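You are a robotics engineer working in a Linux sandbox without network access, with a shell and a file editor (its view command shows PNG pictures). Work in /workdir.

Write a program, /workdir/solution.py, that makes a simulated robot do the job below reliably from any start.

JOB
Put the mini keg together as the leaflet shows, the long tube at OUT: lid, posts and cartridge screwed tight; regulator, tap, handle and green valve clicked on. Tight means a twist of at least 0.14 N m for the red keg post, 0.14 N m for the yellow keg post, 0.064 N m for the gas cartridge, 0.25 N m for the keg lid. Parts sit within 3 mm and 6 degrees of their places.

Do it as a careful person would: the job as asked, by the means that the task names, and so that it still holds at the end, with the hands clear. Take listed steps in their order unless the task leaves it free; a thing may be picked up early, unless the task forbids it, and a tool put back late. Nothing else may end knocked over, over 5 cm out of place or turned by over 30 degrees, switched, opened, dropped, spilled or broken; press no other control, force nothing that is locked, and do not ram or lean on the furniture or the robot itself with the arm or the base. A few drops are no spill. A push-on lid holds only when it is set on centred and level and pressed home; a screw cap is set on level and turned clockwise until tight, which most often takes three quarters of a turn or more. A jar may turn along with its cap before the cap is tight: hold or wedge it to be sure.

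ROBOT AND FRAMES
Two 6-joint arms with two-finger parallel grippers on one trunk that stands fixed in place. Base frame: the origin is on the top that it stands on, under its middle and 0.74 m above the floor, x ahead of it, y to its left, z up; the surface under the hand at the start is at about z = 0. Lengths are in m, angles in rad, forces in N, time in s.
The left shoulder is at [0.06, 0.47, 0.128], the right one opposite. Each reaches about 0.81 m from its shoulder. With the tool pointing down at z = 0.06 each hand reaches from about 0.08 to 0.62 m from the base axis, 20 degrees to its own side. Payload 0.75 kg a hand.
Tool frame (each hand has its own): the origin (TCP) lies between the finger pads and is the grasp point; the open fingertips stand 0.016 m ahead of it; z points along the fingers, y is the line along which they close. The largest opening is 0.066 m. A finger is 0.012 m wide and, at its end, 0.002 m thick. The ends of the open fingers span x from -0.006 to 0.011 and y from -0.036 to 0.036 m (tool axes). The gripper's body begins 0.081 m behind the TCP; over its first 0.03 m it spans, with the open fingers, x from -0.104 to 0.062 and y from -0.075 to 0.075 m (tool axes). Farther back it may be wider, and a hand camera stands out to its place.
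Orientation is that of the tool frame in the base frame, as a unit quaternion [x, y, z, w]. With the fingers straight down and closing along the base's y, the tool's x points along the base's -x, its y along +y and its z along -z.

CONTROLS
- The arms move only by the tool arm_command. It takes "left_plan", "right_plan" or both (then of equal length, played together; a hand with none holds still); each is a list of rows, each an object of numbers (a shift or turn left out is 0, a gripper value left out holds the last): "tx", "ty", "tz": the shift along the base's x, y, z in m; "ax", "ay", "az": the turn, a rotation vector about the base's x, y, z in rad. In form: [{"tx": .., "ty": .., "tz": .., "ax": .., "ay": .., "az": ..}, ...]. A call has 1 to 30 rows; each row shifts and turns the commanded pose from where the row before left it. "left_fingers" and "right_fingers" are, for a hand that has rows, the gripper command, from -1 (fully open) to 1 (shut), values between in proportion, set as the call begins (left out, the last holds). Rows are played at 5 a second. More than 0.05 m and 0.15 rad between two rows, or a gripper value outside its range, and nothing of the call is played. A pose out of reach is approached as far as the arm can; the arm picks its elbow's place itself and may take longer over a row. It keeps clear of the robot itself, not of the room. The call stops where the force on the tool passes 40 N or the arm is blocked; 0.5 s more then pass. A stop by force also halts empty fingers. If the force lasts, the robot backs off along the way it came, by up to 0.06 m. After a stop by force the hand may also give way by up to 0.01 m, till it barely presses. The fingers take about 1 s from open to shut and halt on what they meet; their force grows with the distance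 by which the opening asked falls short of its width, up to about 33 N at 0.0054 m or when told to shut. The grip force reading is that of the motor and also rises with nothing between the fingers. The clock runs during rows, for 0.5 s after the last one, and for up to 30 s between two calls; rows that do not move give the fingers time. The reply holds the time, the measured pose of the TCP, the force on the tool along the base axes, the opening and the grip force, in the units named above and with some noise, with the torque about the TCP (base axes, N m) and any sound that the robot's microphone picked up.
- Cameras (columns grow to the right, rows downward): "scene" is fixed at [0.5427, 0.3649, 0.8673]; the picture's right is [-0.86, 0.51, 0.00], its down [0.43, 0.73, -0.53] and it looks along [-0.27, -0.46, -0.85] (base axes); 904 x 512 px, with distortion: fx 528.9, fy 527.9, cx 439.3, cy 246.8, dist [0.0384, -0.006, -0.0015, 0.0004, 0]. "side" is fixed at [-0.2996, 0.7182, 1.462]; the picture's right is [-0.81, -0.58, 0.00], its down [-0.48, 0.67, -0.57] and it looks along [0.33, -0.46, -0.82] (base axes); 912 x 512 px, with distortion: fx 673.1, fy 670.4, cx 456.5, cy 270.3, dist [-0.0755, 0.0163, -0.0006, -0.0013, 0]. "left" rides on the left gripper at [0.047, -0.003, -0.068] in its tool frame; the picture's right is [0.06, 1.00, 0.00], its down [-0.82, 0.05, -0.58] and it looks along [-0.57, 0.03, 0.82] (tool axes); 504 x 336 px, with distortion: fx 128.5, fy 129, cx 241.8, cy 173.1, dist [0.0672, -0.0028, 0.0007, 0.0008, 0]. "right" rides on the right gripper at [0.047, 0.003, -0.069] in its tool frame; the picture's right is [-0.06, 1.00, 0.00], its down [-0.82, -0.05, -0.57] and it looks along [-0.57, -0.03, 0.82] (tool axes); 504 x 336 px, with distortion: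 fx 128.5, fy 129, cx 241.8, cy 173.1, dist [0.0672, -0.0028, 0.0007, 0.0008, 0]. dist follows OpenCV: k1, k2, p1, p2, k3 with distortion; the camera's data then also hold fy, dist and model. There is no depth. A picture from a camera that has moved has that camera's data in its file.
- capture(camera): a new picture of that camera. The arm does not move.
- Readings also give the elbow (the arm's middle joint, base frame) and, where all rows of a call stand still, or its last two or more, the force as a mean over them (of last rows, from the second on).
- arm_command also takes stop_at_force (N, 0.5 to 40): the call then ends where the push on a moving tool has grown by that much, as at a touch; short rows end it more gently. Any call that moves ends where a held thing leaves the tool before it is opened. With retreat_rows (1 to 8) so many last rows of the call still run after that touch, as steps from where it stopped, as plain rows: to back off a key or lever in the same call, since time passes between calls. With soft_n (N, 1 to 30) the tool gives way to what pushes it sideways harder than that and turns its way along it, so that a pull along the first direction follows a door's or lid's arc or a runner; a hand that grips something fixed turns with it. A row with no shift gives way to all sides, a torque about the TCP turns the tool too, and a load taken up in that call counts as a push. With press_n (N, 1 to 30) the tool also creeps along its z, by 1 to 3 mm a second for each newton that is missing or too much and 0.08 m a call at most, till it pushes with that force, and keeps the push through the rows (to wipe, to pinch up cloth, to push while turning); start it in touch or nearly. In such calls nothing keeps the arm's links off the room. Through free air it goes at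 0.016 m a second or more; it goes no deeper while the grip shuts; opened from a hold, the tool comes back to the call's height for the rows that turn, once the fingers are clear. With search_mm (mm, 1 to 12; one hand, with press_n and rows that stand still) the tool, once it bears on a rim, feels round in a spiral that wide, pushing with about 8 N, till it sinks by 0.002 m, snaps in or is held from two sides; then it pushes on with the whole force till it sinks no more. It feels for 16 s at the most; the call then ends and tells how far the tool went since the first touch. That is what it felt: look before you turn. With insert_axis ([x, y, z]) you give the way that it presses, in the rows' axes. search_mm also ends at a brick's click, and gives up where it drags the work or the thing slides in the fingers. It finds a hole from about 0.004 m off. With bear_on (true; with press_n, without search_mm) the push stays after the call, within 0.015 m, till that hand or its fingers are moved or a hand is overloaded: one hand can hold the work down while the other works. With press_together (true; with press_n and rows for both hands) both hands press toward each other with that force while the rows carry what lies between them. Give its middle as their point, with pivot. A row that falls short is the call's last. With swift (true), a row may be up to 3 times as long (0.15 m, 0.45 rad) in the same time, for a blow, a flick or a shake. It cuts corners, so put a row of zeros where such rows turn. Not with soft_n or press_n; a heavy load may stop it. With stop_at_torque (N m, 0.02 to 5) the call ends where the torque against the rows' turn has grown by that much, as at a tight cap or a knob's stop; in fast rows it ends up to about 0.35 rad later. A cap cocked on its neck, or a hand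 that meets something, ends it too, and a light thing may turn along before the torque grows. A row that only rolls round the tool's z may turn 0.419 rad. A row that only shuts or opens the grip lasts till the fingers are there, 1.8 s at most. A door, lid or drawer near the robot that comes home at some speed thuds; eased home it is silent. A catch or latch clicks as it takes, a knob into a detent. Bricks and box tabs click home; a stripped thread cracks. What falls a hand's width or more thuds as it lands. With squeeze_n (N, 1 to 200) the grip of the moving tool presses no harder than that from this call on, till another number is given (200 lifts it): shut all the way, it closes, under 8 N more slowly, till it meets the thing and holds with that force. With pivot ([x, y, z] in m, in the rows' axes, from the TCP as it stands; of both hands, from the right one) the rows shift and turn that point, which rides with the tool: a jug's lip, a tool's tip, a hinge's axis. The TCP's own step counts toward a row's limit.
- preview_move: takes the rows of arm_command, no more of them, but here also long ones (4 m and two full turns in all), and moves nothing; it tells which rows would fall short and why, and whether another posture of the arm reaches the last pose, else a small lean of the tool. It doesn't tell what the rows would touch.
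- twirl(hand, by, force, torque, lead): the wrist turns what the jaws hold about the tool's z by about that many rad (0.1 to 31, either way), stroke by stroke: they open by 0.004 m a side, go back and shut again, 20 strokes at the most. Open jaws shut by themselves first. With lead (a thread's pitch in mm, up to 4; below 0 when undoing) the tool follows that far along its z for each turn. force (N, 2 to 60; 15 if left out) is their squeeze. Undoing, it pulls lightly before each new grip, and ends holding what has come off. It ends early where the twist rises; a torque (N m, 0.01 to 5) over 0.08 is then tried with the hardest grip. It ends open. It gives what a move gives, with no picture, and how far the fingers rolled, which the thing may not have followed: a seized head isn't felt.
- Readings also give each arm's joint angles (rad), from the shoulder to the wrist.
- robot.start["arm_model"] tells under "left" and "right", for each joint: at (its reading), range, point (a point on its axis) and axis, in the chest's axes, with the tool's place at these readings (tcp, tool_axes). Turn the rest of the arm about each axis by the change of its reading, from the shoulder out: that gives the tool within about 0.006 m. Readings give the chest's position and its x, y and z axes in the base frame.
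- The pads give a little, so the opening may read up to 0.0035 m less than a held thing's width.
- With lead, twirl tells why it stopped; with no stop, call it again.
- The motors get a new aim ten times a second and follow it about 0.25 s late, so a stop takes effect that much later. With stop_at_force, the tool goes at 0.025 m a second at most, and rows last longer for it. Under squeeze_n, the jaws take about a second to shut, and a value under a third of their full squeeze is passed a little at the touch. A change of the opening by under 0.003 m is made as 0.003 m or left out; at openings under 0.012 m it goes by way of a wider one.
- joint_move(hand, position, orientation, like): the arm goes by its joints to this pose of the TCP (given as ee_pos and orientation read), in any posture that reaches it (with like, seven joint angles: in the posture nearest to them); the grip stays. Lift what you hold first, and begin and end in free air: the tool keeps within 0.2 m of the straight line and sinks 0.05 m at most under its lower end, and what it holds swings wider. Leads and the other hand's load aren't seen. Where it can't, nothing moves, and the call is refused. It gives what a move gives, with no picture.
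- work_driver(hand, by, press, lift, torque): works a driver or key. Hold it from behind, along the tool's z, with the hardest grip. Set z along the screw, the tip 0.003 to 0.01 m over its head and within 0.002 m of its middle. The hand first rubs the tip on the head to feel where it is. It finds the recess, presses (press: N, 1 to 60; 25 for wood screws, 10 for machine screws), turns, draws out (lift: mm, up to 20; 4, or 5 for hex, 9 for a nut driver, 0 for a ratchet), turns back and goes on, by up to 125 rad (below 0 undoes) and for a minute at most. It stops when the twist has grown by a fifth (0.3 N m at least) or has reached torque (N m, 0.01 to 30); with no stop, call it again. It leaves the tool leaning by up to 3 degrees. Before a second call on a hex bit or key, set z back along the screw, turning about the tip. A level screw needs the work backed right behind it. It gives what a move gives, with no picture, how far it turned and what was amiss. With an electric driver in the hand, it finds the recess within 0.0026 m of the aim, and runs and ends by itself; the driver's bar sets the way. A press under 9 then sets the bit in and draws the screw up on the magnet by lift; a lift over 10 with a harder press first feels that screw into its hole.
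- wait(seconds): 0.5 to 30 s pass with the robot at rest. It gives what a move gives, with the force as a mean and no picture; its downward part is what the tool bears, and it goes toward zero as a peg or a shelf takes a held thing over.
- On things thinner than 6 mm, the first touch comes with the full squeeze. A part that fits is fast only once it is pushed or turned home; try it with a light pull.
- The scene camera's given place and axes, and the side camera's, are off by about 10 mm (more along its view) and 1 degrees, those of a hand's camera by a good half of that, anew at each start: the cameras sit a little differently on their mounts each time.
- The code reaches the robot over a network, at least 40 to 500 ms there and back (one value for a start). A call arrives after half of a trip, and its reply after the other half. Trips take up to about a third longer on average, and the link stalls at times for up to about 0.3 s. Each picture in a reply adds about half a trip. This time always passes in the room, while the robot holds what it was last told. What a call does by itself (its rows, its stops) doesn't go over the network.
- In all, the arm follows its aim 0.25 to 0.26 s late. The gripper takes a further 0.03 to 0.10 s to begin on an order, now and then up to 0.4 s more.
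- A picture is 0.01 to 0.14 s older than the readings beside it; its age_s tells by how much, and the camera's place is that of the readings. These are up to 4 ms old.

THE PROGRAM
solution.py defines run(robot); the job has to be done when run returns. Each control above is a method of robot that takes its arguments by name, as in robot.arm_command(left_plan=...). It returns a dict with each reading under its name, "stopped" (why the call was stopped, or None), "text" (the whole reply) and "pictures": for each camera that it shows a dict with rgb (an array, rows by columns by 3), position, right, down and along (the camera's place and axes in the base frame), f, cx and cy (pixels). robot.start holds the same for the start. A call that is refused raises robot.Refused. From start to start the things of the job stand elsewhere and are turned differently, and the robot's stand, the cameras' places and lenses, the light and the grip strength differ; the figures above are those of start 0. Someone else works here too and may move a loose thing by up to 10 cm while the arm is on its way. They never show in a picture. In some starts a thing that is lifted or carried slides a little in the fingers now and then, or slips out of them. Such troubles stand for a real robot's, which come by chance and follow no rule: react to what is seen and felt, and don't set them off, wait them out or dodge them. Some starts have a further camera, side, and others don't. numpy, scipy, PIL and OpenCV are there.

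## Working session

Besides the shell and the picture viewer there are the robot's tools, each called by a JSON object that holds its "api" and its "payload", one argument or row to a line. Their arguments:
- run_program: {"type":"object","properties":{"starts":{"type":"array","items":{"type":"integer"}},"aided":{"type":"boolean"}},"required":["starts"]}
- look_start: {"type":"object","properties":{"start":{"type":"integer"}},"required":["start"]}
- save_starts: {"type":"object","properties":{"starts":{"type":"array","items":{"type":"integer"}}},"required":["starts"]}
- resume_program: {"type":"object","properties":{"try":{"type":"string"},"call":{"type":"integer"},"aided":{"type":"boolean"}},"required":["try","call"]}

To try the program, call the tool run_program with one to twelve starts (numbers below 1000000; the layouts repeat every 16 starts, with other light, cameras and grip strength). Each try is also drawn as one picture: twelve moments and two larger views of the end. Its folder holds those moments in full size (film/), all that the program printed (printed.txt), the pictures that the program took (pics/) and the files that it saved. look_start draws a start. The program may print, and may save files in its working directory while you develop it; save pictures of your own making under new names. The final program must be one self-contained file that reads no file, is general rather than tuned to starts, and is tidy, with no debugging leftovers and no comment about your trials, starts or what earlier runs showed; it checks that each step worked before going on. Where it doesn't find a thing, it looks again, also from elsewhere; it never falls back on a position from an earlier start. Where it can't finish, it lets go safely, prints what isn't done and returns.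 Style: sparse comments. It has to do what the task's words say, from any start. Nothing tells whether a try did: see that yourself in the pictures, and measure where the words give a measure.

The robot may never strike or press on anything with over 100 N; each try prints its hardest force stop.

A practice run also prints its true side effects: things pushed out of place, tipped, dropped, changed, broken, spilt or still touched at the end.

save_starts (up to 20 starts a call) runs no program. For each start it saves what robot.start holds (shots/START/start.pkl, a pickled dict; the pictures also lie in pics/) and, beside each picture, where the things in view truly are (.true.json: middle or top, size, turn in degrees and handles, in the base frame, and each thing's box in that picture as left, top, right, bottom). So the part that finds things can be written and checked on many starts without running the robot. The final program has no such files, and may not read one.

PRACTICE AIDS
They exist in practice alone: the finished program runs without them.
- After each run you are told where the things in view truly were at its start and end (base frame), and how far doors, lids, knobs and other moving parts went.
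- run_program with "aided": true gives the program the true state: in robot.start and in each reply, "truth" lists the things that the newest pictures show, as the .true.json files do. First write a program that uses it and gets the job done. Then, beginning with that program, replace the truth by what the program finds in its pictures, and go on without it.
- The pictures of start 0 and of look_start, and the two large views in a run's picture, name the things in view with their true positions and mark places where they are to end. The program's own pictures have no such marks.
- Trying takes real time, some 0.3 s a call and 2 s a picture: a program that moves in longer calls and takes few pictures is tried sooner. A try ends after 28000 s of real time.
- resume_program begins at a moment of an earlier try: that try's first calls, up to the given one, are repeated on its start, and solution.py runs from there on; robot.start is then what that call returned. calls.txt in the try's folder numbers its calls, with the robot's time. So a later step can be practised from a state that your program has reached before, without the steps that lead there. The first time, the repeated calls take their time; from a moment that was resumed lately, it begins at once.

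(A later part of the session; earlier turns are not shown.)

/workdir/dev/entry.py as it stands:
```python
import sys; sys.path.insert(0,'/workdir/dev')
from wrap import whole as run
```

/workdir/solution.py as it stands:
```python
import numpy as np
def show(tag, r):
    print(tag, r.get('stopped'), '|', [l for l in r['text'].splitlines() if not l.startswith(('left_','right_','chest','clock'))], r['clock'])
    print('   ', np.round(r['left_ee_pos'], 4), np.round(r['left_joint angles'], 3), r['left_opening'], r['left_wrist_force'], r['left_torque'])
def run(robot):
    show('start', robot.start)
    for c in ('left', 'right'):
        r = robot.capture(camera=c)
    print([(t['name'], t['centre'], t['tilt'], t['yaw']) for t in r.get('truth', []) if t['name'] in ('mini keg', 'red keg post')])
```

```bash
cd /workdir; cat src/40_arm.py
```

```text
# ---------------------------------------------------------------- moving

SAG = np.array([0., -2.2, -2., 0., 0., 0.]) * 1e-3
FRICTION = np.array([2., 1.3, 1.4, 2., 2., 2.]) * 1e-3
STIFFNESS = np.array([100., 250., 240., 75., 130., 40.])
FINE_SHARE = np.array([2., 1.5, 2.5, 12., 12., 12.]) * 1e-3
STEERING = np.array([1., 0.01, 0.5, 1., 1., 1.])
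FINE_GAIN = np.array([1., 2., 1.2, 0.9, 0.9, 0.9])
ROW_SHIFT, ROW_TURN = 0.048, 0.145
JOINT_COST = np.array([2.5, 2.5, 2., 1., 1.2, 0.8])


def usable(q, spare=0.):
    with np.errstate(invalid='ignore'):
        inside = ((q > JOINT_LOW + spare) & (q < JOINT_HIGH - spare)).all(-1)
        return inside & (q[..., 4] < 1.94 + 0.11 * np.cos(q[..., 5]) - spare)


def effort(a, b):
    return norm((a - b) * JOINT_COST)


class Arm:
    def __init__(self, world, side):
        self.world, self.side = world, side
        start = world.reading
        model = start['arm_model'][side]
        axes = np.array(model['axis'])
        self.signs = np.array([1, 1, 1, -1, 1, -1]) if axes[0, 2] < 0 else np.ones(6)
        self.signs[0] = np.sign(axes[0, 2])
        self.shoulder = np.round(np.add(model['point'][1], start['chest position']), 3)
        self.facing = -np.sign(self.shoulder[1]) * 0.7
        self.aim = self.nominal(self.angles(model['at']))
        self.told_mount = inverse(self.aim) @ Picture(start['pictures'][side]).pose
        self.seen_mount = self.told_mount
        self.errors = np.zeros(17)
        self.trim = np.zeros((2, 6))
        self.aim_known = False
        self.load = self.grip = self.plan = None

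    def read(self, name):
        return np.array(self.world.reading[f'{self.side}_{name}'])

    def angles(self, reading):
        return np.delete(reading, 2) * self.signs

    @property
    def q(self):
        """The joint angles, sharpened by the finer reading of the tool's position."""
        q = self.angles(self.read('joint angles'))
        J = jacobian(q)[:3]
        miss = self.read('ee_pos') - self.nominal(q)[:3, 3]
        return q + J.T @ np.linalg.solve(J @ J.T + 0.02 * np.eye(3), miss)

    @property
    def aim_angles(self):
        return unchain(frame(p=-self.shoulder) @ self.aim)

    @property
    def opening(self):
        return float(self.read('opening'))

    @property
    def pose(self):
        return self.tool(self.q)

    def nominal(self, q):
        return frame(p=self.shoulder) @ chain(q)[0]

    # errors: joint offsets (6), give under the arm's weight (2), base shift (3), camera mount (6)

    def bent(self, q, errors):
        give = np.zeros(np.shape(q))
        give[..., 1:3] = weight_moments(q) * errors[6:8]
        return errors[:6] + give

    def tool(self, q, errors=None):
        errors = self.errors if errors is None else errors
        return frame(p=self.shoulder + errors[8:11]) @ chain(q + self.bent(q, errors))[0]

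    def mount(self, errors=None):
        return nudged(self.seen_mount, (self.errors if errors is None else errors)[11:], TIP)

    def solve(self, T):
        true = unchain(frame(p=-self.shoulder - self.errors[8:11]) @ T)
        return true - self.bent(true - self.errors[:6], self.errors)

    def reaches(self, q, spare=0.):
        return usable(q - self.facing * np.eye(6)[0], spare)

    def look(self):
        data = self.world.call('capture', camera=self.side)['pictures'][self.side]
        picture = Picture(data)
        picture.arm, picture.q, picture.opening = self, self.q, self.opening
        self.place_camera(picture)
        mask_fingers(picture, picture.tool, picture.opening)
        other = self.world.other(self)
        picture.hands = [(hand_hulls(other.opening), other.pose)]
        picture.loads = [(arm.load.kind.bodies, arm.pose @ arm.grip) for arm in self.world.arms if arm.load]
        return picture

    def look_from(self, q, opening=None):
        """A picture from joint angles, or from as far as the arm gets toward them."""
        try:
            self.travel(q, 2, opening)
        except Trouble as trouble:  # dev: except Trouble:
            note('LOOK_FROM', trouble)
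            self.relax()
        return self.look()

    def place_camera(self, picture):
        picture.tool = self.tool(picture.q)
        picture.pose = picture.tool @ self.mount()

    def lead(self, q, sense):
        """How far the motors' aim has to run ahead of joints that move this way."""
        loads = np.r_[1, weight_moments(q), 1, 1, 1]
        trim = (self.trim[0] * (1 - sense) + self.trim[1] * (1 + sense)) / 2
        return (SAG + FRICTION * sense) * loads + np.eye(6)[1] * 2e-3 * sense + trim

    def send(self, aims, opening=None, **options):
        """Plays tool frames as rows. Returns whether they ended at a stop that was asked for."""
        rows = []
        for T in aims:
            step = difference(self.aim, T, self.aim[:3, 3])
            count = int(max(norm(step[:3]) / ROW_SHIFT, norm(step[3:]) / ROW_TURN)) + 1
            rows += [dict(zip(('tx', 'ty', 'tz', 'ax', 'ay', 'az'), (step / count).tolist()))] * count
            self.aim = T
        if opening is not None:
            options[f'{self.side}_fingers'] = float(np.clip(1 - 2 * opening / WIDE, -1, 1))
        for first in range(0, len(rows), 30):
            reply = self.world.call('arm_command', **{f'{self.side}_plan': rows[first:first + 30]}, **options)
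            if reply['stopped']:
                for arm in self.world.arms:
                    arm.guess_aim()
                if 'torque grew' in reply['stopped']:
                    self.aim = self.nominal(self.q)
                elif not any(words in reply['stopped'] for words in ('it sank', 'as was asked')):
                    raise Trouble(reply['stopped'])
                return True
            if 'out of reach' in reply['text']:
                self.guess_aim()
                if first + 30 < len(rows):
                    raise Trouble('out of reach')
        return False

    def guess_aim(self):
        """Takes it that the robot holds the pose at which the hand hangs freely."""
        self.aim, self.aim_known = self.nominal(self.q + self.lead(self.q, 0)), False

    def follow(self, path, rest=1, learn=0., force=0., play=2e-3, **options):
        """Goes through joint angles, a row each, bearing down with a force.

        learn is the share of the final miss that later moves allow for."""
        behind, aims = self.q, []
        for q in path:
            behind = np.clip(behind, q - play, q + play)
            give = -force * jacobian(q, TIP)[2] / STIFFNESS if force else 0
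            sense = np.clip((q - behind + give) / play, -1, 1)
            aims.append(q + give + self.lead(q, sense))
        stopped = self.send(self.nominal(np.array(aims + aims[-1:] * rest)), **options)
        short = np.clip(path[-1] - self.q, -0.012, 0.012)
        self.trim += learn * short * np.array([(sense < -0.9) + 0.5 * (sense > 0.9),
                                               (sense > 0.9) + 0.5 * (sense < -0.9)])
        return stopped

    def line(self, start, goal, step=0.01, step_turn=0.08):
        """Tool frames along the straight way, without its start."""
        way = difference(start, goal, start[:3, 3])
        count = int(max(norm(way[:3]) / step, norm(way[3:]) / step_turn)) + 1
        return np.array([nudged(start, way * (k + 1) / count, start[:3, 3]) for k in range(count)])

    def slide(self, goal, step=0.008, within=0.013, **options):
        path = self.solve(self.line(self.pose, goal, step))
        if not self.reaches(path, -0.1).all():
            raise Trouble('out of reach')
        self.follow(np.vstack([path[:-1], (path[-2:].mean(0) + path[-1]) / 2, path[-1]]), 2, **options)
        if norm((self.pose - goal)[:3, 3]) > 0.004: note('SHORT', (self.pose - goal)[:3, 3] * 1e3, within * 1e3)
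        if norm((self.pose - goal)[:3, 3]) > within:
            self.aim_known = False
            raise BadGrip('something holds the hand up')

    def within_reach(self, T):
        """The frame T, if need be with the hand tipped toward the shoulder about the fingertips."""
        tip = carry(T, TIP)
        axis = unit(np.cross(tip - self.shoulder, UP))
        tipped = [nudged(T, np.r_[0, 0, 0, axis * angle * DEG], tip) for angle in (0, 2, -2, 5, -5, 10, -10, 20)]
        return next((T for T in tipped if self.reaches(self.solve(T), -0.05)), T)

    def withdraw(self, distance):
        """Backs the hand away along its fingers, or upward where it can't go back."""
        try:
            self.slide(self.within_reach(self.pose @ shift(z=-distance)))
        except Trouble:
            note('UPWARD')
            self.relax()
            self.slide(self.within_reach(shift(z=distance) @ self.pose))

    def fix_aim(self):
        """Makes the pose that the robot holds known again. The hand has to be in free air."""
        q = self.q
        T = self.nominal(q + self.lead(q, 0))
        v = rotvec(T[:3, :3])
        quaternion = np.r_[unit(v) * np.sin(norm(v) / 2), np.cos(norm(v) / 2)]
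        try:
            self.world.call('joint_move', hand=self.side, position=T[:3, 3].tolist(),
                            orientation=quaternion.tolist(), like=self.read('joint angles').tolist())
        except Trouble:
            return
        self.aim, self.aim_known = T, True

    def travel(self, goal, rest=1, opening=None):
        """Goes to joint angles on a way that clears everything known, slowly where it is close."""
        if not self.aim_known and self.room(self.q) > 0.025:
            self.fix_aim()
        stops, path = self.route(self.q, goal, max(opening or 0, self.opening)), []
        for a, b in zip(stops, stops[1:]):
            q = np.linspace(a, b, int(effort(a, b) / 0.1) + 3)
            T = self.tool(q)
            steps = np.array([difference(A, B, A[:3, 3]) for A, B in zip(T, T[1:])])
            pace = np.clip(self.room(q[1:]) + 0.002, 0.01, 0.03 if self.load else 0.044)
            rows = np.r_[0, np.cumsum(np.maximum((norm(steps[:, :3]) + 0.06 * norm(steps[:, 3:])) / pace,
                                                 norm(steps[:, 3:]) / 0.135))]
            times = np.r_[np.linspace(0, rows[-1], int(rows[-1]) + 2)[1:-1], max(rows[-1] - 0.2, 0), rows[-1]]
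            path += list(a + (b - a) * np.interp(times, rows, np.linspace(0, 1, len(q)))[:, None])
        self.trim *= 0.5
        self.follow(path, rest, opening=opening)
        if rest and np.abs(self.q - goal).max() > 0.018:
            self.aim_known = False

    def route(self, start, goal, opening):
        """The shortest clear way over raised and random stops, checked lazily."""
        ends, dice = np.array([start, goal]), self.world.dice
        at_ends = self.room(ends, opening) - 2.5 * MM
        T = self.tool(ends)
        backed = [shift(z=up) @ T @ shift(z=-back) for up in (0, 0.03, 0.08, 0.15) for back in (0, 0.05)]
        nodes = self.solve(np.vstack(backed[1:]))
        for margin, count in ((0.025, 0), (0.025, 40), (0.02, 150), (0.012, 150), (0.005, 300)):

            def spare(q):
                need = np.minimum((at_ends + 1.6 * margin * effort(q[:, None], ends)).min(1), margin)
                return self.room(q, opening) - need

            def clear(a, b):
                return spare(np.linspace(a, b, int(effort(a, b) / 0.05) + 3)).min() >= 0

            if not count and clear(start, goal):
                return ends
            mixed = start + (goal - start) * np.clip(dice.uniform(-0.5, 1.5, (count, 1)), 0, 1)
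            noise = (dice.normal(size=(count, 6)) - np.eye(6)[1]) * dice.uniform(0.03, 0.45, (count, 1))
            tried = np.vstack([nodes, mixed + noise])
            tried = tried[self.reaches(tried)]
            stops = shortest_way(np.vstack([ends, tried[spare(tried) > 0]]), clear) if len(tried) else None
            if stops is not None:
                return stops
        raise Trouble('no clear way')

    def balls(self, q, opening=None):
        """Centres and radii of balls that cover the hand, the load and the links."""
        hand = hand_balls(self.opening if opening is None else opening)
        _, elbow, wrist = chain(q + self.bent(q, self.errors))
        corner = (turn(Z, q[..., 0]) @ turn(Y, q[..., 1]))[..., 2] * UPPER_ARM[2]
        links = [wrist + (elbow - wrist) * k / 6 for k in range(1, 7)] + [corner * k for k in (0.6, 0.8, 1)]
        centres = [carry(self.tool(q), hand[:, :3]), np.stack(links, -2) + self.shoulder]
        return np.concatenate(centres, -2), np.r_[hand[:, 3], np.full(len(links), 0.04)]

    def room(self, q, opening=None, ignore=()):
        """The least distance from the arm, and from what it holds, to anything else."""
        centres, radii = self.balls(q, opening)
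        if self.load:
            skin = carry(self.tool(q) @ self.grip, self.load.kind.skin)
            centres, radii = np.concatenate([centres, skin], -2), np.r_[radii, np.zeros(skin.shape[-2])]
        return self.world.room(centres, radii, self, (self.load, *ignore))

    def correction(self, miss, point, weight, share=FINE_SHARE):
        """The change of the motors' aim that makes up for a small miss, mostly with the light wrist joints."""
        J = jacobian(self.q, point) * weight[:, None]
        return FINE_GAIN * np.linalg.solve(J.T @ J + np.diag(1 / share ** 2), J.T @ (weight * miss))

    def settle(self, goal, point, within=0.5 * MM, height=1 * MM, tries=5):
        """Brings a point of the tool to where goal puts it."""
        weight = 2.5 / np.array([within, within, height, 0.02, 0.02, 0.04])
        for _ in range(tries):
            miss = difference(self.pose, goal, carry(self.pose, point))
            if norm(miss[:2]) < within and (np.abs(miss * weight) < 2.5).all():
                break
            self.send([self.nominal(self.aim_angles + self.correction(miss, point, weight))] * 2)

    def dip(self, point, height, force=None):
        """Takes a point of the tool to a height by the shoulder alone, which keeps it over its spot.

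        With a force it pushes down no harder than that; else it gives up at a light load."""
        for _ in range(8):
            q, aim = self.q, self.aim_angles
            lever = -jacobian(q, point)[2, 1]
            way = (carry(self.pose, point)[2] - height) / lever
            sense = np.sign(way)
            edge = q[1] + self.lead(q, sense)[1]
            most = max(force * lever / STIFFNESS[1], 0.01) if force else np.inf
            ahead = sense * (aim[1] - edge)
            if abs(way) * lever < 0.8 * MM or force and way < 0 or ahead > (0.85 * most if force else 0.02):
                break
            share = min(way + sense * max(ahead, 0), most)
            self.send(self.nominal(aim + np.eye(6)[1] * (edge + share * np.c_[[0.5, 1, 1]] - aim[1])))
            if not force and sense * (self.q[1] - q[1]) > 0.002:
                self.trim[int(sense > 0), 1] += 0.8 * (self.aim_angles - self.q - self.lead(q, sense))[1]
        return carry(self.pose, point)[2]

    def held_down(self, point, rise):
        """Lifts a point of the tool a little; whether something keeps it from following."""
        low = carry(self.pose, point)[2]
        held = self.dip(point, low + rise) < low + 0.45 * rise
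        if held:
            note('HELD DOWN', (carry(self.pose, point)[2] - low) * 1e3, rise * 1e3, self.read('wrist_force'))
            self.relax()
        return held

    def touch(self, point, spot):
        """Lets a point of the tool down through a spot in small steps; whether it met something there.

        A touch shows in how far the shoulder lags behind its aim, taken as a force at the point."""
        q, aim = self.q, self.aim_angles
        lever, edge = -jacobian(q, point)[2, 1], self.lead(q, 1)[1]
        aim[1], lags = q[1] + edge + MM / lever, [0.8]
        weight, share = 2.5 / np.array([0.4 * MM, 0.4 * MM, 1.5 * MM, 0.02, 0.02, 0.04]), FINE_SHARE * STEERING
        log = []  # dev
        for count in itertools.count():
            miss = (spot - carry(self.pose, point)) * [1, 1, 0]
            steer = count < 24 and count % 3 < 2 and norm(miss) > 0.6 * MM and carry(self.pose, point)[2] > spot[2] - MM
            if steer:
                aim += 0.7 * self.correction(np.r_[miss, 0, 0, 0], point, weight, share)
            else:
                aim[1] += 1.1 * MM / lever
            self.send([self.nominal(aim)])
            lag, above = (aim[1] - self.q[1] - edge) * STIFFNESS[1] / lever, carry(self.pose, point)[2] - spot[2]
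            log.append(f'{"s" * int(steer)}{above * 1e3:.1f}/{lag:.1f}/{norm((spot - carry(self.pose, point))[:2]) * 1e3:.1f}')  # dev
            if above > 2 * MM:
                lags.append(lag)
            if above < -3 * MM or lag > (9 if above > 2 * MM else np.mean(lags) + 3):
                note('touch', ' '.join(log), above >= -3 * MM)
                return above >= -3 * MM

    def set_fingers(self, opening, squeeze=200.):
        self.send([self.aim], opening, squeeze_n=squeeze)

    def press(self, q, point, force):
        """Has a point of the tool, which is held up at q, press down with a force."""
        give = -force * jacobian(q, point)[2] / STIFFNESS
        self.send([self.nominal(q + give + self.lead(q, np.clip(give / 0.002, -1, 1)))] * 3)

    def feel_in(self, force):
        """Feels round for a hole and presses into it. Where none is found, a stop ends the push."""
        if not self.send([self.aim] * 3, press_n=force, search_mm=3, insert_axis=[0, 0, -1]):
            self.send([shift(z=-0.01) @ self.aim], stop_at_force=2)

    def relax(self):
        before = self.read('ee_pos')
        self.follow([self.q])
        if norm(self.read('ee_pos') - before) > 0.007:
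            self.guess_aim()


def shortest_way(nodes, clear):
    """From nodes[0] to nodes[1] over links that pass clear()."""
    cost = effort(nodes[:, None], nodes) + 0.5
    checked = set()
    for _ in range(150):
        total, came = cost[0].copy(), np.zeros(len(nodes), int)
        for _ in range(4):
            via = total[:, None] + cost
            better = via.min(0) < total
            came, total = np.where(better, via.argmin(0), came), np.minimum(total, via.min(0))
        if not np.isfinite(total[1]):
            return None
        way = [1]
        while way[0]:
            way.insert(0, came[way[0]])
        for a, b in zip(way, way[1:]):
            if (a, b) not in checked and not clear(nodes[a], nodes[b]):
                cost[a, b] = cost[b, a] = np.inf
                break
            checked.add((a, b))
        else:
            return nodes[way]
    return None


class World:
    """The robot and everything that it knows of."""

    def __init__(self, robot):
        self.robot, self.reading = robot, robot.start
        self.dice, self.snaps, self.tried = np.random.default_rng(0), 0, []
        self.arms = [Arm(self, side) for side in ('right', 'left')]
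        fixtures = [drum(70, 0, 80), drum(32, 0, 1000), box((690, -900, 0), (900, 900, 900)),
                    box((-300, -900, 0), (900, -640, 900))]
        for arm in self.arms:
            foot = frame(p=arm.shoulder * [1, 1, 0])
            fixtures += [drum(112, 0, 22, foot), drum(65, 0, 150, foot)]
        self.things = [obstacle('stand and walls', *fixtures)]

    def call(self, control, **arguments):
        try:
            reply = getattr(self.robot, control)(**arguments)
        except self.robot.Refused as refusal:
            raise Trouble(f'{control} was refused: {refusal}') from None
        if 'clock' in reply:
            self.reading = reply
        self.snaps += 'snap' in str(reply.get('heard'))
        if reply.get('heard'): note('HEARD', reply['heard'])
        return reply

    def other(self, arm):
        return self.arms[arm is self.arms[0]]

    def room(self, centres, radii, arm, ignore=()):
        least = np.minimum(centres[..., 2] - radii, 0.1)
        flat = centres.reshape(-1, 3)
        low, high = flat.min(0), flat.max(0)
        for thing in self.things:
            for solid in thing.kind.solids if thing not in ignore else ():
                middle = carry(thing.pose, solid.place[:3, 3])
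                if norm(middle - np.clip(middle, low, high)) < norm(solid.half) + 0.08:
                    least = np.minimum(least, solid.distance(centres, thing.pose) - radii)
        others, sizes = self.other(arm).balls(self.other(arm).q)
        for centre, size in zip(others[::4], sizes[::4]):
            if self.other(arm) not in ignore and norm(centre - np.clip(centre, low, high)) < 0.2:
                least = np.minimum(least, norm(centres - centre) - radii - size - 0.04)
        return least.min(-1)
```

```bash
cd /workdir; cat src/80_handle.py; cat dev/wrap.py; cat dev/build.py
```

```text
# ---------------------------------------------------------------- handling parts

HELD_DOUBT = np.array([1.1 * MM, 0.3 * MM, 1.1 * MM, 0.015, 0.02, 0.05])
SLID_DOUBT = np.array([4 * MM, 0.3 * MM, 4 * MM, 0.015, 0.15, 0.05])
# Small and shiny parts are easily mistaken, so a slide of theirs has to fit that much better.
SLIDE_PROOF = {POPPET: 1.7, SHORT_TUBE: 1.35, LONG_TUBE: 1.4, VALVE: 1.3, GASKET: 1.3}


def spout_turn(picture, T):
    """How far the tap is turned about its axis from the pose T, going by its spout alone."""

    def clearness(angle):
        P, t = edge_points(picture, TAP.bodies[2:], T @ spin(angle), [(TAP.bodies[:2], T @ spin(angle))])
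        return np.minimum(picture.slope(*edge_normals(picture, P, t)), 0.25).sum() / (len(P) + 15)

    angle = max(span(34, 1) * DEG, key=lambda angle: clearness(angle) - 0.04 * abs(angle))
    note('spout', angle / DEG, clearness(angle))
    return angle * (clearness(angle) > 0.11)


class Hands(Scene):
    """Takes parts up and sets them down."""

    def sight_load(self, pictures):
        """Checks how the part lies in the fingers of the hand that took the last picture."""
        arm, tool, both = pictures[-1].arm, pictures[-1].tool, len(pictures) > 1
        kind, plan = arm.load.kind, arm.plan
        T, about = tool @ plan.grip, carry(plan.grip, plan.point)
        edges = edges_of(kind, blockers_of(self.near(T[:3, 3], [arm.load], 0.03)))
        axes = T[:3, :3] @ plan.axes
        doubt = np.sqrt(HELD_DOUBT * SLID_DOUBT) if both else HELD_DOUBT
        fit = Fit(pictures, edges, T, plan.point, doubt, (2.5, 2, 1.5), axes, (0.1 * MM, 0.001))
        x, z, tilt = grid(span(9, 1.5) * MM, span(9, 1.5) * MM, span(24, 3) * DEG).T
        moves = tool @ shift(x, 0, z) @ frame(turn(Y, tilt), about) @ frame(p=-about) @ inverse(tool)
        slid = max((Fit(pictures, edges, T, plan.point, SLID_DOUBT, (2, 1.5, 1.5), axes, start=start)
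                    for start in (tool @ arm.grip, *likeliest(pictures, edges, T, moves))), key=lambda fit: fit.score)
        note('load', len(pictures), fit.score, difference(plan.grip, inverse(tool) @ fit.pose, about) * 1e3,
             'slid', slid.score, difference(plan.grip, inverse(tool) @ slid.pose, about) * 1e3, arm.opening * 1e3)
        if slid.score > max(fit.score, 0.1) * SLIDE_PROOF.get(kind, 1.1) * (1 if both else 1.1):
            fit = slid
            note('SLID')
        if both and kind is TAP:
            fit.pose = fit.pose @ spin(spout_turn(pictures[0], fit.pose))
        arm.grip, plan.seen = inverse(tool) @ fit.pose, fit.score
        return fit

    def recheck(self, part, pictures):
        before = part.pose  # dev
        score, edges = refit(part, pictures, blockers_of(self.near(part.middle, [part], 0.05)), part in self.seated)
        if part not in self.seated:
            sunk = grounded(self.world, part)[0][2, 3] - part.pose[2, 3]
            part.pose = shift(z=max(sunk - 3.5 * MM, 0)) @ part.pose
        note('fit', score, edges, difference(before, part.pose, part.middle) * 1e3)
        shown('pick', pictures[-1], (part.kind, part.pose))
        if score < POSSIBLE and edges < CRISP:
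            raise Trouble(f'the {part.kind.name} is not where it was')

    def close_in(self, part, plan):
        """Brings the open fingers round a part, looking at it on the way."""
        arm, pictures = plan.arm, []
        blockers = blockers_of(self.near(part.middle, [part], 0.05))

        def room():
            goal = (part.pose if part in self.seated else grounded(self.world, part)[0]) @ plan.tool
            return arm.room(arm.solve(goal @ shift(z=[0, -BACK_OFF])), plan.opening, [part]).min()

        def look():
            pictures.append(arm.look())
            self.recheck(part, pictures)
            note('room', room() * 1e3, least * 1e3)
            if room() < least:
                raise Trouble(f'the {part.kind.name} has moved out of this grasp')
            return part.pose @ plan.tool

        goal, least = part.pose @ plan.tool, min(room(), 0) - 2.5 * MM
        aside = arm.solve(goal @ frame(p=ring(0.04, 8, -0.05)[2:7]))
        aside = aside[arm.reaches(aside, 0.02)]
        eyes = (arm.tool(aside) @ arm.mount())[:, :3, 3]
        free = [not hidden(eye, part.middle + ring(0.008, 4), blockers).any() for eye in eyes]
        aside = aside[free][arm.room(aside[free]) > 0.012] if any(free) else []
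        if len(aside):
            arm.travel(aside[effort(aside, arm.q).argmin()], 2, plan.opening)
            goal = look()
        arm.travel(arm.solve(arm.within_reach(goal @ shift(z=-BACK_OFF))), 2, plan.opening)
        arm.slide(look() @ shift(z=-0.01))
        goal = look()
        arm.settle(goal @ shift(z=-0.01), TIP, 0.7 * MM, 2 * MM, 2)
        arm.slide(goal)
        arm.settle(goal, TIP, 0.7 * MM, 1 * MM, 2)

    def grip(self, part, plan, squeeze):
        arm = plan.arm
        arm.set_fingers(0, squeeze)
        note('shut', arm.opening * 1e3, plan.width * 1e3, arm.read('grasp_force'))
        if not -5.5 * MM < arm.opening - plan.width < 2.5 * MM:
            raise Trouble(f'the fingers missed the {part.kind.name}')
        grip = inverse(arm.pose) @ part.pose
        plan.grip = shift(y=-carry(grip, plan.point)[1]) @ grip
        plan.held, part.taken_from = arm.opening, part.pose
        arm.load, arm.grip, arm.plan = part, plan.grip, plan

    def pick(self, part, plan):
        arm = plan.arm
        park(self.world.other(arm))
        pose, rise = grounded(self.world, part)
        _, play = play_at(arm, part, pose[None] @ plan.tool, np.array([plan.width]), rise)
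        plan.opening = min(plan.width + play, WIDE)
        self.world.tried.append(pose @ plan.tool)
        self.close_in(part, plan)
        self.grip(part, plan, part.kind.squeeze)
        arm.slide(arm.within_reach(shift(z=rise + 0.01) @ arm.pose))
        picture = arm.look()  # dev
        shown('held', picture, (part.kind, self.sight_load([picture]).pose))  # dev: self.sight_load([arm.look()])

    def let_go(self, arm):
        part = arm.load
        part.pose = arm.pose @ arm.grip
        arm.load = None
        arm.set_fingers(arm.plan.width + (PLAY if part.kind in TUBES else RELEASE))
        arm.withdraw(BACK_OFF)

    def put_down(self, arm, pose):
        arm.travel(arm.solve(arm.within_reach(shift(z=0.025) @ pose @ inverse(arm.grip))), 2)
        self.sight_load([arm.look()])
        low = carry(pose, arm.load.kind.skin)[:, 2].min()
        arm.slide(arm.within_reach(shift(z=-low) @ pose @ inverse(arm.grip)), step=0.005)
        self.let_go(arm)

    def set_aside(self, arm):
        part, plan = arm.load, arm.plan
        rests, topples = [part.taken_from], part.kind is LONG_TUBE
        if topples:
            rests += [LONG_TUBE.rests[1] @ spin(roll) @ frame(plan.axes.T) for roll in (0, np.pi)]
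        poses = np.array([pose for rest in rests for pose in table_poses(self.world, part, rest)])
        tools = shift(z=3 * MM) @ poses @ inverse(arm.grip)
        costs = (access_cost(arm, tools, np.full(len(poses), plan.width), PLAY, [UP * 0.025], [part])
                 + 8 * topples * (poses[:, 2, 2] > 0.95))
        self.put_down(arm, poses[costs.argmin()] if np.isfinite(costs.min()) else part.taken_from)

    def free_hand(self, arm, rise=0.02):
        """After a mishap: notes whether the hand has lost its part, and backs it away from things."""
        arm.relax()
        part = arm.load
        if part and arm.opening < 2.5 * MM:
            part.pose, arm.load = arm.pose @ arm.grip, None
            over_keg = norm((part.middle - self.keg.middle)[:2]) < 0.09 and part.middle[2] > DECK * MM / 2
            part.pose = shift(z=over_keg * DECK * MM + 0.01 - part.middle[2]) @ part.pose
        if arm.load and arm.held_down(arm.grip[:3, 3], 0.008):
            self.let_go(arm)
        elif arm.load:
            arm.slide(arm.within_reach(shift(z=max(rise - 0.008, 0.01)) @ arm.pose))
        elif arm.room(arm.q) < 0.02:
            arm.set_fingers(min(arm.opening + PLAY, WIDE))
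            arm.withdraw(BACK_OFF)

    def choose(self, part, places, yaw_cost):
        """The best grasp that also serves at the seat; the part is moved first where that helps."""
        arms, kind = self.world.arms, part.kind
        for moves_left in (2, 1, 0):
            picks = {arm: pick_costs(arm, part) for arm in arms}
            plan = cheapest(best_transfer(arm, kind, picks[arm], places[arm], yaw_cost) for arm in arms)
            note('====', kind.name, plan.arm.side, 'cost', plan.cost, 'lean', plan.lean / DEG, 'depth', plan.depth * 1e3,
                 'at', plan.point * 1e3, 'yaw', plan.yaw / DEG)
            if plan.cost < 7 or not moves_left:
                break
            cost, first, pose = way_round(self.world, part, picks, places, yaw_cost)
            if not cost + 2 < plan.cost:
                break
            note('relay', cost, first.cost, first.arm.side, first.lean / DEG, pose[:3, 3] * 1e3)
            self.pick(part, first)
            self.put_down(first.arm, pose)
        if not np.isfinite(plan.cost):
            raise Trouble(f'no way to take the {kind.name}')
        return plan
"""dev entry: the real run() with logging, truth lines and a state saved after each step"""
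import sys; sys.path.insert(0,'/workdir/dev')
import lib
from lib import *
Thing.__str__=lambda p:(lambda t:'err '+str(np.round((p.middle-t['centre'])*1e3).astype(int).tolist())+f' tilt {t["tilt"]:.0f}' if t else '')(truth_of(p.kind,p.middle))
_complete=Bench.complete; _init=Bench.__init__; _recover=Bench.recover; _sits=Bench.sits
def save(B,k): dump(dict(w=B.world,B=B,n=ROBOT[0].n,k=k),f'state{k}.pkl'); note('SAVED',k,'t',float(B.world.reading['clock']))
def complete(B,step):
    _complete(B,step)
    if step.thread: say_truth(step.kind,carry(B.keg.pose,step.seat[:3,3]))
    save(B,len(B.done))
def init(B,w): _init(B,w); save(B,0)
_load=Bench.sight_load; _mark=Bench.mark_seated; EXTRA=[0]
def case(name,**k):
    os.makedirs('cases',exist_ok=True); dump(dict(truth=getattr(ROBOT[0],'truth',[]),**k),f'cases/{ROBOT[0].n:04}_{name}.pkl')
def sits(B,part,step,pictures):
    case('sits',B=B,part=part,k=STEPS.index(step),pictures=pictures)
    r=_sits(B,part,step,pictures); say_truth(step.kind,carry(B.keg.pose,step.seat[:3,3])); return r
def load(B,pictures):
    case('load',B=B,pictures=pictures); return _load(B,pictures)
def mark(B,part,step):
    if EXTRA[0] and step.kind in (SHORT_TUBE,LONG_TUBE,POPPET):
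        note('EXTRA'); B.sits(part,step,close_views(B.world,carry(B.keg.pose@part.seat,UP*part.kind.height)))
    _mark(B,part,step)
Bench.sight_load=load; Bench.mark_seated=mark
Bench.complete=complete; Bench.__init__=init; Bench.sits=sits
@guarded
def whole(robot):
    os.system('cp -r /workdir/src src'); lib.run(robot)
def rest_of(path,last=13):
    @guarded
    def run(robot):
        S=resumed(robot,glob.glob('/workdir/runs/'+path)[0]); B=S['B']; B.__class__=Bench
        B.done=dict(zip(STEPS,B.seated))
        for t in B.world.things:
            if t.kind.name=='leaflet': t.kind=LEAFLET
        try:
            for _ in range(16):
                left=[s for s in STEPS[:last] if s not in B.done]
                if left: B.complete(left[0])
        except Trouble as e: print('Stopped',e)
        clear_away(B.world,B)
    return run
"""src/*.py -> one file without the dev hooks"""
import ast, glob, re, sys
out=[]
def hook(n):
    if isinstance(n,ast.Expr) and isinstance(n.value,ast.Call) and getattr(n.value.func,'id','') in('note','shown'): return True
    if isinstance(n,ast.FunctionDef) and n.name in('note','shown'): return True
    return isinstance(n,(ast.For,ast.If)) and not n.orelse and all(hook(b) for b in n.body)
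for f in sorted(glob.glob('/workdir/src/*.py')):
    s=open(f).read(); L=s.split('\n'); drop=set()
    for n in ast.walk(ast.parse(s)):
        if hook(n): drop|=set(range(n.lineno-1,n.end_lineno))
    keep=[]
    for i,l in enumerate(L):
        if '  # dev: ' in l: keep.append(l[:len(l)-len(l.lstrip())]+l.split('  # dev: ')[1])
        elif i not in drop and not l.endswith('  # dev'): keep.append(l)
    out.append('\n'.join(keep).strip('\n'))
s=re.sub(r'\n{4,}','\n\n\n','\n\n\n'.join(out))+'\n'
ast.parse(s)
open(sys.argv[1] if len(sys.argv)>1 else '/workdir/solution.py','w').write(s)
L=s.split('\n'); print(len(L),'lines; over 120:',[i+1 for i,l in enumerate(L) if len(l)>120])
```

```bash
cd /workdir; cp dev/entry.py solution.py; python dev/build.py tmp/built_next.py; python dev/unused.py tmp/built_next.py
```

```text
2635 lines; over 120: []
global run
attrs set()
local outline {'eye'}
local hit {'eye'}
default never given learn_arm count
default never given survey enough
default never given survey distances
default never given survey room
default never given close_views count
default never given free_spots count
default never given Kind rests
default never given line step_turn
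```

{"api": "run_program", "payload": {
  "starts": [128,133,134,120,121],
  "aided": true
}}

```text
start 128: the program ran to its end; ended at 2316 s after 1276 calls; force stops 0; side effects: none; picture: runs/073_start128/film.png
truly, at the start (base frame, m): mini keg middle [0.326, -0.062, 0.063], turned -90.0 degrees; short dip tube middle [0.519, 0.19, 0.018], turned -118.0 degrees; long dip tube middle [0.419, 0.212, 0.057], turned -100.0 degrees; poppet valve middle [0.361, 0.274, 0.013], turned -21.0 degrees; poppet valve middle [0.138, 0.19, 0.013], turned 131.0 degrees; lid gasket middle [0.328, -0.399, 0.003], turned 13.0 degrees; keg lid middle [0.258, -0.274, 0.007], turned 99.0 degrees; relief valve middle [0.459, -0.069, 0.009], turned 28.0 degrees; red keg post middle [0.312, 0.104, 0.013], turned -96.0 degrees; yellow keg post middle [0.283, -0.196, 0.013], turned 162.0 degrees; gas regulator middle [0.173, 0.004, 0.014], turned 138.0 degrees; tap coupler middle [0.175, -0.093, 0.01], turned -13.0 degrees; tap handle middle [0.356, -0.291, 0.011], turned -148.0 degrees; gas cartridge middle [0.253, 0.101, 0.036], turned -80.0 degrees; pear brew jar middle [0.432, 0.582, 0.061], turned -90.0 degrees; red plug middle [0.381, 0.481, 0.007], turned -180.0 degrees
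truly, at the end (base frame, m): mini keg middle [0.326, -0.061, 0.063], turned -91.0 degrees; short dip tube middle [0.327, -0.003, 0.108], turned -87.0 degrees; long dip tube middle [0.326, -0.119, 0.073], turned -36.0 degrees; poppet valve middle [0.327, -0.003, 0.132], turned 72.0 degrees; poppet valve middle [0.326, -0.12, 0.132], turned 102.0 degrees; lid gasket middle [0.326, -0.062, 0.115], turned -113.0 degrees; keg lid middle [0.326, -0.061, 0.125], turned 112.0 degrees; relief valve middle [0.326, -0.061, 0.136], turned -63.0 degrees; red keg post middle [0.327, -0.003, 0.129], turned 86.0 degrees; yellow keg post middle [0.326, -0.119, 0.129], turned -121.0 degrees; gas regulator middle [0.324, -0.003, 0.152], turned -89.0 degrees; tap coupler middle [0.309, -0.119, 0.149], turned -92.0 degrees; tap handle middle [0.326, -0.119, 0.183], turned -43.0 degrees; gas cartridge middle [0.327, -0.003, 0.191], turned -76.0 degrees; white lead middle [0.329, 0.384, 0.003]; white plug middle [0.309, 0.481, 0.006], turned 180.0 degrees
  [stop] 322 arm_command stopped in row 4 (right hand): the torque grew by the amount asked; the commanded pose is now the measured one
  [stop] 377 arm_command stopped in row 3 (right hand): it sank and bears again, or is held from two sides; the commanded pose is now the measured one
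  [stop] 892 arm_command stopped in row 6 (right hand): the torque grew by the amount asked; the commanded pose is now the measured one

start 133: the program ran to its end; ended at 2328 s after 1167 calls; force stops 1, the hardest at 40 N; side effects: none; picture: runs/073_start133/film.png
truly, at the start (base frame, m): mini keg middle [0.29, -0.089, 0.063], turned -89.0 degrees; short dip tube middle [0.46, 0.174, 0.018], turned 94.0 degrees; long dip tube middle [0.398, 0.198, 0.057], turned -93.0 degrees; poppet valve middle [0.149, 0.125, 0.013], turned 27.0 degrees; poppet valve middle [0.471, 0.05, 0.013], turned -68.0 degrees; lid gasket middle [0.108, -0.062, 0.003], turned 71.0 degrees; keg lid middle [0.359, -0.278, 0.007], turned -23.0 degrees; relief valve middle [0.33, -0.394, 0.009], turned 99.0 degrees; red keg post middle [0.308, 0.065, 0.013], turned -126.0 degrees; yellow keg post middle [0.14, -0.176, 0.013], turned -102.0 degrees; gas regulator middle [0.228, 0.071, 0.014], turned -120.0 degrees; tap coupler middle [0.182, -0.318, 0.01], turned -8.0 degrees; tap handle middle [0.443, -0.097, 0.011], turned -3.0 degrees; gas cartridge middle [0.153, 0.051, 0.036], turned -123.0 degrees; cartridge block middle [0.153, 0.051, 0.015], turned -123.0 degrees; tube block middle [0.395, 0.144, 0.011], turned -93.0 degrees
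truly, at the end (base frame, m): mini keg middle [0.291, -0.087, 0.063], turned -90.0 degrees; short dip tube middle [0.291, -0.03, 0.108], turned 161.0 degrees; long dip tube middle [0.292, -0.145, 0.073], turned 97.0 degrees; poppet valve middle [0.291, -0.03, 0.132], turned 28.0 degrees; poppet valve middle [0.292, -0.145, 0.132], turned -64.0 degrees; lid gasket middle [0.291, -0.088, 0.115], turned -93.0 degrees; keg lid middle [0.291, -0.087, 0.125], turned -11.0 degrees; relief valve middle [0.291, -0.087, 0.136], turned -18.0 degrees; red keg post middle [0.291, -0.029, 0.129], turned 163.0 degrees; yellow keg post middle [0.291, -0.145, 0.129], turned -42.0 degrees; gas regulator middle [0.287, -0.03, 0.152], turned -88.0 degrees; tap coupler middle [0.274, -0.146, 0.149], turned -88.0 degrees; tap handle middle [0.291, -0.145, 0.183], turned -144.0 degrees; gas cartridge middle [0.291, -0.029, 0.191], turned -153.0 degrees; white plug middle [0.309, 0.481, 0.006], turned -180.0 degrees; white plug middle [0.349, 0.481, 0.006], turned -180.0 degrees
  [stop] 313 arm_command stopped in row 5 (right hand): the torque grew by the amount asked; the commanded pose is now the measured one
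  [stop] 351 arm_command stopped in row 3 (right hand): it sank and bears again, or is held from two sides; the commanded pose is now the measured one
  [stop] 923 arm_command stopped in row 2 (right hand): the force on the tool passed its limit at 40 N (the readings are from after the stop); the commanded pose is now the measured one

start 134: the program ran to its end; ended at 1940 s after 1097 calls; force stops 1, the hardest at 40 N; side effects: none; picture: runs/073_start134/film.png
truly, at the start (base frame, m): mini keg middle [0.349, -0.107, 0.063], turned -88.0 degrees; short dip tube middle [0.303, 0.155, 0.018], turned -27.0 degrees; long dip tube middle [0.455, 0.134, 0.057], turned -91.0 degrees; poppet valve middle [0.223, 0.139, 0.013], turned 0.0 degrees; lid gasket middle [0.522, -0.428, 0.003], turned -64.0 degrees; keg lid middle [0.342, -0.308, 0.007], turned 9.0 degrees; relief valve middle [0.395, -0.435, 0.009], turned 71.0 degrees; red keg post middle [0.363, 0.064, 0.013], turned 130.0 degrees; yellow keg post middle [0.176, -0.19, 0.013], turned 10.0 degrees; gas regulator middle [0.2, -0.115, 0.014], turned -63.0 degrees; tap coupler middle [0.256, -0.387, 0.01], turned -140.0 degrees; tap handle middle [0.423, -0.33, 0.011], turned -46.0 degrees; gas cartridge middle [0.152, -0.023, 0.009], turned -37.0 degrees; pear brew jar middle [0.482, 0.532, 0.061], turned -90.0 degrees; white plug middle [0.399, 0.431, 0.006], turned -180.0 degrees; red plug middle [0.431, 0.431, 0.007], turned -180.0 degrees
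truly, at the end (base frame, m): mini keg middle [0.361, -0.106, 0.063], turned -81.0 degrees; short dip tube middle [0.352, -0.049, 0.108], turned -132.0 degrees; long dip tube middle [0.37, -0.163, 0.073], turned 28.0 degrees; poppet valve middle [0.352, -0.049, 0.132], turned 3.0 degrees; poppet valve middle [0.294, -0.061, 0.117], turned -59.0 degrees; lid gasket middle [0.361, -0.107, 0.115], turned -131.0 degrees; keg lid middle [0.361, -0.106, 0.125], turned 28.0 degrees; relief valve middle [0.362, -0.106, 0.137], turned -37.0 degrees; red keg post middle [0.352, -0.049, 0.129], turned 172.0 degrees; yellow keg post middle [0.209, 0.789, 0.012], turned 141.0 degrees; gas regulator middle [0.2, -0.115, 0.014], turned -63.0 degrees; tap coupler middle [0.256, -0.387, 0.01], turned -140.0 degrees; tap handle middle [0.423, -0.33, 0.011], turned -46.0 degrees; gas cartridge middle [0.152, -0.023, 0.009], turned -37.0 degrees; white plug middle [0.359, 0.431, 0.006], turned 180.0 degrees; pear brew jar middle [0.482, 0.532, 0.061], turned -90.0 degrees
  [stop] 312 arm_command stopped in row 6 (right hand): the torque grew by the amount asked; the commanded pose is now the measured one
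  [stop] 350 arm_command stopped in row 1 (right hand): the force on the tool changed by as much as was asked; the commanded pose now lies on the row's line, as far along as the tool got
  [stop] 762 arm_command stopped in row 3 (right hand): the force on the tool passed its limit at 40 N (the readings are from after the stop); the commanded pose is now the measured one
  [stop] 769 arm_command stopped in row 5 (right hand): the held thing left the tool; the commanded pose is now the measured one
Stopped: the yellow post was not found.
Not done: yellow post, regulator, tap, cartridge, handle

start 120: the program ran to its end; ended at 2295 s after 1151 calls; force stops 0; side effects: none; picture: runs/073_start120/film.png
truly, at the start (base frame, m): mini keg middle [0.298, -0.06, 0.063], turned -90.0 degrees; short dip tube middle [0.382, 0.252, 0.018], turned 178.0 degrees; long dip tube middle [0.398, 0.204, 0.057], turned -90.0 degrees; poppet valve middle [0.455, 0.159, 0.013], turned -173.0 degrees; poppet valve middle [0.22, 0.249, 0.013], turned -154.0 degrees; lid gasket middle [0.111, -0.182, 0.003], turned 105.0 degrees; keg lid middle [0.403, -0.304, 0.007], turned -91.0 degrees; relief valve middle [0.42, -0.031, 0.009], turned 125.0 degrees; red keg post middle [0.33, 0.116, 0.013], turned -22.0 degrees; yellow keg post middle [0.175, -0.091, 0.013], turned 109.0 degrees; gas regulator middle [0.279, 0.265, 0.014], turned 32.0 degrees; tap coupler middle [0.401, -0.401, 0.01], turned -153.0 degrees; tap handle middle [0.234, -0.264, 0.011], turned -38.0 degrees; gas cartridge middle [0.132, 0.214, 0.009], turned 161.0 degrees; tube block middle [0.398, 0.15, 0.011], turned -90.0 degrees; cartridge block middle [0.218, 0.15, 0.015], turned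 -90.0 degrees
truly, at the end (base frame, m): mini keg middle [0.298, -0.06, 0.063], turned -90.0 degrees; short dip tube middle [0.298, -0.002, 0.108], turned -112.0 degrees; long dip tube middle [0.298, -0.118, 0.073], turned 1.0 degrees; poppet valve middle [0.298, -0.002, 0.132], turned 56.0 degrees; lid gasket middle [0.298, -0.06, 0.115], turned -127.0 degrees; keg lid middle [0.298, -0.06, 0.125], turned -78.0 degrees; relief valve middle [0.298, -0.06, 0.136], turned 165.0 degrees; red keg post middle [0.298, -0.002, 0.129], turned 46.0 degrees; yellow keg post middle [0.298, -0.118, 0.129], turned -29.0 degrees; gas regulator middle [0.295, -0.002, 0.152], turned -90.0 degrees; tap coupler middle [0.281, -0.118, 0.149], turned -91.0 degrees; tap handle middle [0.298, -0.118, 0.183], turned -135.0 degrees; gas cartridge middle [0.298, -0.002, 0.191], turned 58.0 degrees; white lead middle [0.329, 0.384, 0.003]; white plug middle [0.309, 0.481, 0.006], turned -180.0 degrees; white plug middle [0.349, 0.481, 0.006], turned -180.0 degrees
  [stop] 313 arm_command stopped in row 6 (right hand): the torque grew by the amount asked; the commanded pose is now the measured one
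  [stop] 351 arm_command stopped in row 3 (right hand): it sank and bears again, or is held from two sides; the commanded pose is now the measured one

start 121: the program ran to its end; ended at 2744 s after 1335 calls; force stops 0; side effects: none; picture: runs/073_start121/film.png
truly, at the start (base frame, m): mini keg middle [0.346, -0.119, 0.063], turned -94.0 degrees; short dip tube middle [0.581, 0.184, 0.018], turned -46.0 degrees; long dip tube middle [0.407, 0.16, 0.057], turned -83.0 degrees; poppet valve middle [0.465, 0.015, 0.013], turned 80.0 degrees; poppet valve middle [0.489, 0.092, 0.013], turned 123.0 degrees; lid gasket middle [0.187, -0.392, 0.003], turned -43.0 degrees; keg lid middle [0.357, -0.401, 0.007], turned 29.0 degrees; relief valve middle [0.172, -0.233, 0.009], turned 41.0 degrees; red keg post middle [0.333, 0.022, 0.013], turned -84.0 degrees; yellow keg post middle [0.128, -0.176, 0.013], turned -39.0 degrees; gas regulator middle [0.186, -0.081, 0.014], turned -7.0 degrees; tap coupler middle [0.455, -0.466, 0.01], turned -3.0 degrees; tap handle middle [0.496, -0.144, 0.011], turned -32.0 degrees; gas cartridge middle [0.115, 0.087, 0.009], turned -164.0 degrees; pear brew jar middle [0.482, 0.532, 0.061], turned -90.0 degrees; white plug middle [0.399, 0.431, 0.006], turned -180.0 degrees
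truly, at the end (base frame, m): mini keg middle [0.345, -0.121, 0.063], turned -93.0 degrees; short dip tube middle [0.348, -0.063, 0.108], turned -98.0 degrees; long dip tube middle [0.342, -0.179, 0.073], turned -10.0 degrees; poppet valve middle [0.342, -0.179, 0.132], turned 106.0 degrees; poppet valve middle [0.348, -0.063, 0.132], turned 49.0 degrees; lid gasket middle [0.344, -0.121, 0.115], turned -139.0 degrees; keg lid middle [0.345, -0.121, 0.125], turned 74.0 degrees; relief valve middle [0.345, -0.121, 0.136], turned -46.0 degrees; red keg post middle [0.348, -0.063, 0.129], turned 171.0 degrees; yellow keg post middle [0.342, -0.178, 0.129], turned -40.0 degrees; gas regulator middle [0.632, -0.304, 0.017], turned 175.0 degrees; tap coupler middle [0.455, -0.466, 0.01], turned -3.0 degrees; tap handle middle [0.496, -0.144, 0.011], turned -32.0 degrees; gas cartridge middle [0.115, 0.087, 0.009], turned -164.0 degrees; pear brew jar middle [0.482, 0.532, 0.061], turned -90.0 degrees; white plug middle [0.399, 0.431, 0.006], turned -180.0 degrees
  [stop] 313 arm_command stopped in row 5 (right hand): the torque grew by the amount asked; the commanded pose is now the measured one
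  [stop] 349 arm_command stopped in row 3 (right hand): it sank and bears again, or is held from two sides; the commanded pose is now the measured one
  [stop] 936 arm_command stopped in row 30 (right hand): the held thing left the tool; the commanded pose is now the measured one
Stopped: the regulator was not found.
Not done: regulator, tap, cartridge, handle
```

```bash
cd /workdir; ls runs/073_start134; python dev/brief.py 073 | fold -w 220 | head -80
```

```text
calls.txt
cases
film
film.png
log.txt
my
pics
printed.txt
solution.py
src
state0.pkl
state1.pkl
state2.pkl
state3.pkl
state4.pkl
state5.pkl
state6.pkl
state7.pkl
state8.pkl
tape.pkl
073_start120  #179| gask r2.2 +14.3 s0.69 #220| lid r0.3 +5.2 S s0.53 T8,30,S76@2.06 #320| valv r3.1 +1.7 #356| sho l1.3 +21.5 #405| lon l3.1 +90.4 !!458:the long tube is not in its seat!! #473| popp l0.4 +1.2 s0.17 !!52
1:the poppet is not in its seat!! s0.34 #536| popp l1.4 +0.5 s0.58 #586| s0.21 red l2.8 -11.8 +6.3 S s0.52 T14,23,26@3.04 #737| s0.26 yel r3.1 +6.4 s0.40 T19,26,24@3.04 #870| regu l17.4 > regu l0.3 S +3.0 #928| tap r1.9 
S S S +7.2 S #969| cart l2.0 S S +2.1 s0.74 T10,5,19@3.06 #1105| hand r1.1 +1.6 #1145|
073_start121  #175| gask r6.1 +15.5 s0.53 #220| lid r0.3 +5.2 s0.52 T7,4,S90@2.02 #320| valv r6.1 +0.1 #354| sho l1.3 S -35.3 +22.5 !!432:the short tube is not in its seat!! #446| lon r2.7 +92.5 #499| popp l0.9 +-0.2 s0.
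22 #551| popp r1.9 +1.5 s0.31 #595| s0.33 red rinf > red l1.1 !!625:the red post has moved out of this grasp!! s0.38 red r3.0 S S S -11.8 S +7.5 S s0.63 T7,22,38@3.06 #785| s0.30 yel r1.3 S S +7.0 s0.52 T11,23,24@3.00 #9
22| regu r21.3 > !!936:stopped in row 30 (right hand): the held thing left the tool!! SEARCH(regulator) s-0.37 !!1002:the regulator was not found!! SEARCH(regulator) s-0.35 !!1054:the regulator was not found!! SEARCH(reg
ulator) s-0.35 !!1107:the regulator was not found!! SEARCH(regulator) s-0.35 !!1166:the regulator was not found!! SEARCH(regulator) s-0.34 !!1225:the regulator was not found!! SEARCH(regulator) s-0.36 !!1279:the regulato
r was not found!! SEARCH(regulator) s-0.34 !!1332:the regulator was not found!!
073_start128  #174| gask r2.2 +14.6 s0.72 #223| lid r0.3 +5.8 s0.52 T6,16,S75@2.01 #329| valv rinf > valv r1.6 +2.2 #382| sho l1.3 +22.2 !!430:the short tube is not in its seat!! #443| lon l2.3 +88.8 S !!495:the long tub
e is not in its seat!! #510| popp l0.5 +0.4 s0.26 #549| popp r0.8 +0.7 s0.40 #599| s0.27 red l11.8 > red l1.3 +6.3 s0.59 T9,24,29@3.04 #760| s0.29 yel r1.7 S +6.6 s0.46 T5,S27,40@3.13 #899| regu l20.5 > S regu r2.8 +6.9 
#959| tap r2.5 S S S +7.2 S #1006| cart r0.3 S S S -6.8 S +2.9 S s0.69 T20@3.02 #1192| hand r1.6 -10.7 -10.1 -10.0 +2.1 #1269|
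073_start133  #174| gask r2.2 +15.1 s0.72 #217| lid r0.3 +5.5 s0.51 T6,23,S75@2.10 #320| valv r1.7 S +0.9 #356| sho l1.3 +22.5 !!398:the short tube is not in its seat!! #412| lon l2.6 +89.1 #465| popp r0.4 +2.2 s0.29 #50
6| popp r0.8 +0.4 s0.28 #564| s0.30 red r6.3 -10.7 +4.6 s0.71 T5,26,31@3.08 #711| s0.22 yel r3.8 S S S -13.7 +6.1 s0.57 T20,26,23@3.08 #864| regu l24.8 > regu r2.8 +5.9 !!923:stopped in row 2 (right hand): the force on t
he tool passed !! #935| tap r5.7 S S S +4.7 S #974| cart r0.1 +4.1 s0.70 T11,15,19@3.08 #1099| hand rinf > hand r1.0 +2.3 #1158|
073_start134  #178| gask r2.2 +14.8 s0.76 #218| lid r0.3 S S +5.4 s0.59 T6,33,S75@2.06 #319| valv r2.2 +4.8 #358| sho l1.2 +20.2 #400| lon r3.1 -105.4 +91.4 #469| popp l0.8 +0.9 s0.24 #514| popp r0.1 S +1.2 s0.24 #568| s
0.32 red l3.2 S -12.7 +6.4 s0.62 T10,25,27@3.00 #717| s0.32 yel r4.8 S S S !!762:stopped in row 3 (right hand): the force on the tool passed !! !!769:stopped in row 5 (right hand): the held thing left the tool;!! s-0.10 
SEARCH(post) s-0.17 !!837:the yellow post was not found!! SEARCH(post) s-0.16 !!890:the yellow post was not found!! SEARCH(post) s-0.16 !!943:the yellow post was not found!! SEARCH(post) s-0.16 !!994:the yellow post was 
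not found!! SEARCH(post) s-0.15 !!1044:the yellow post was not found!! SEARCH(post) s-0.15 !!1094:the yellow post was not found!!
```

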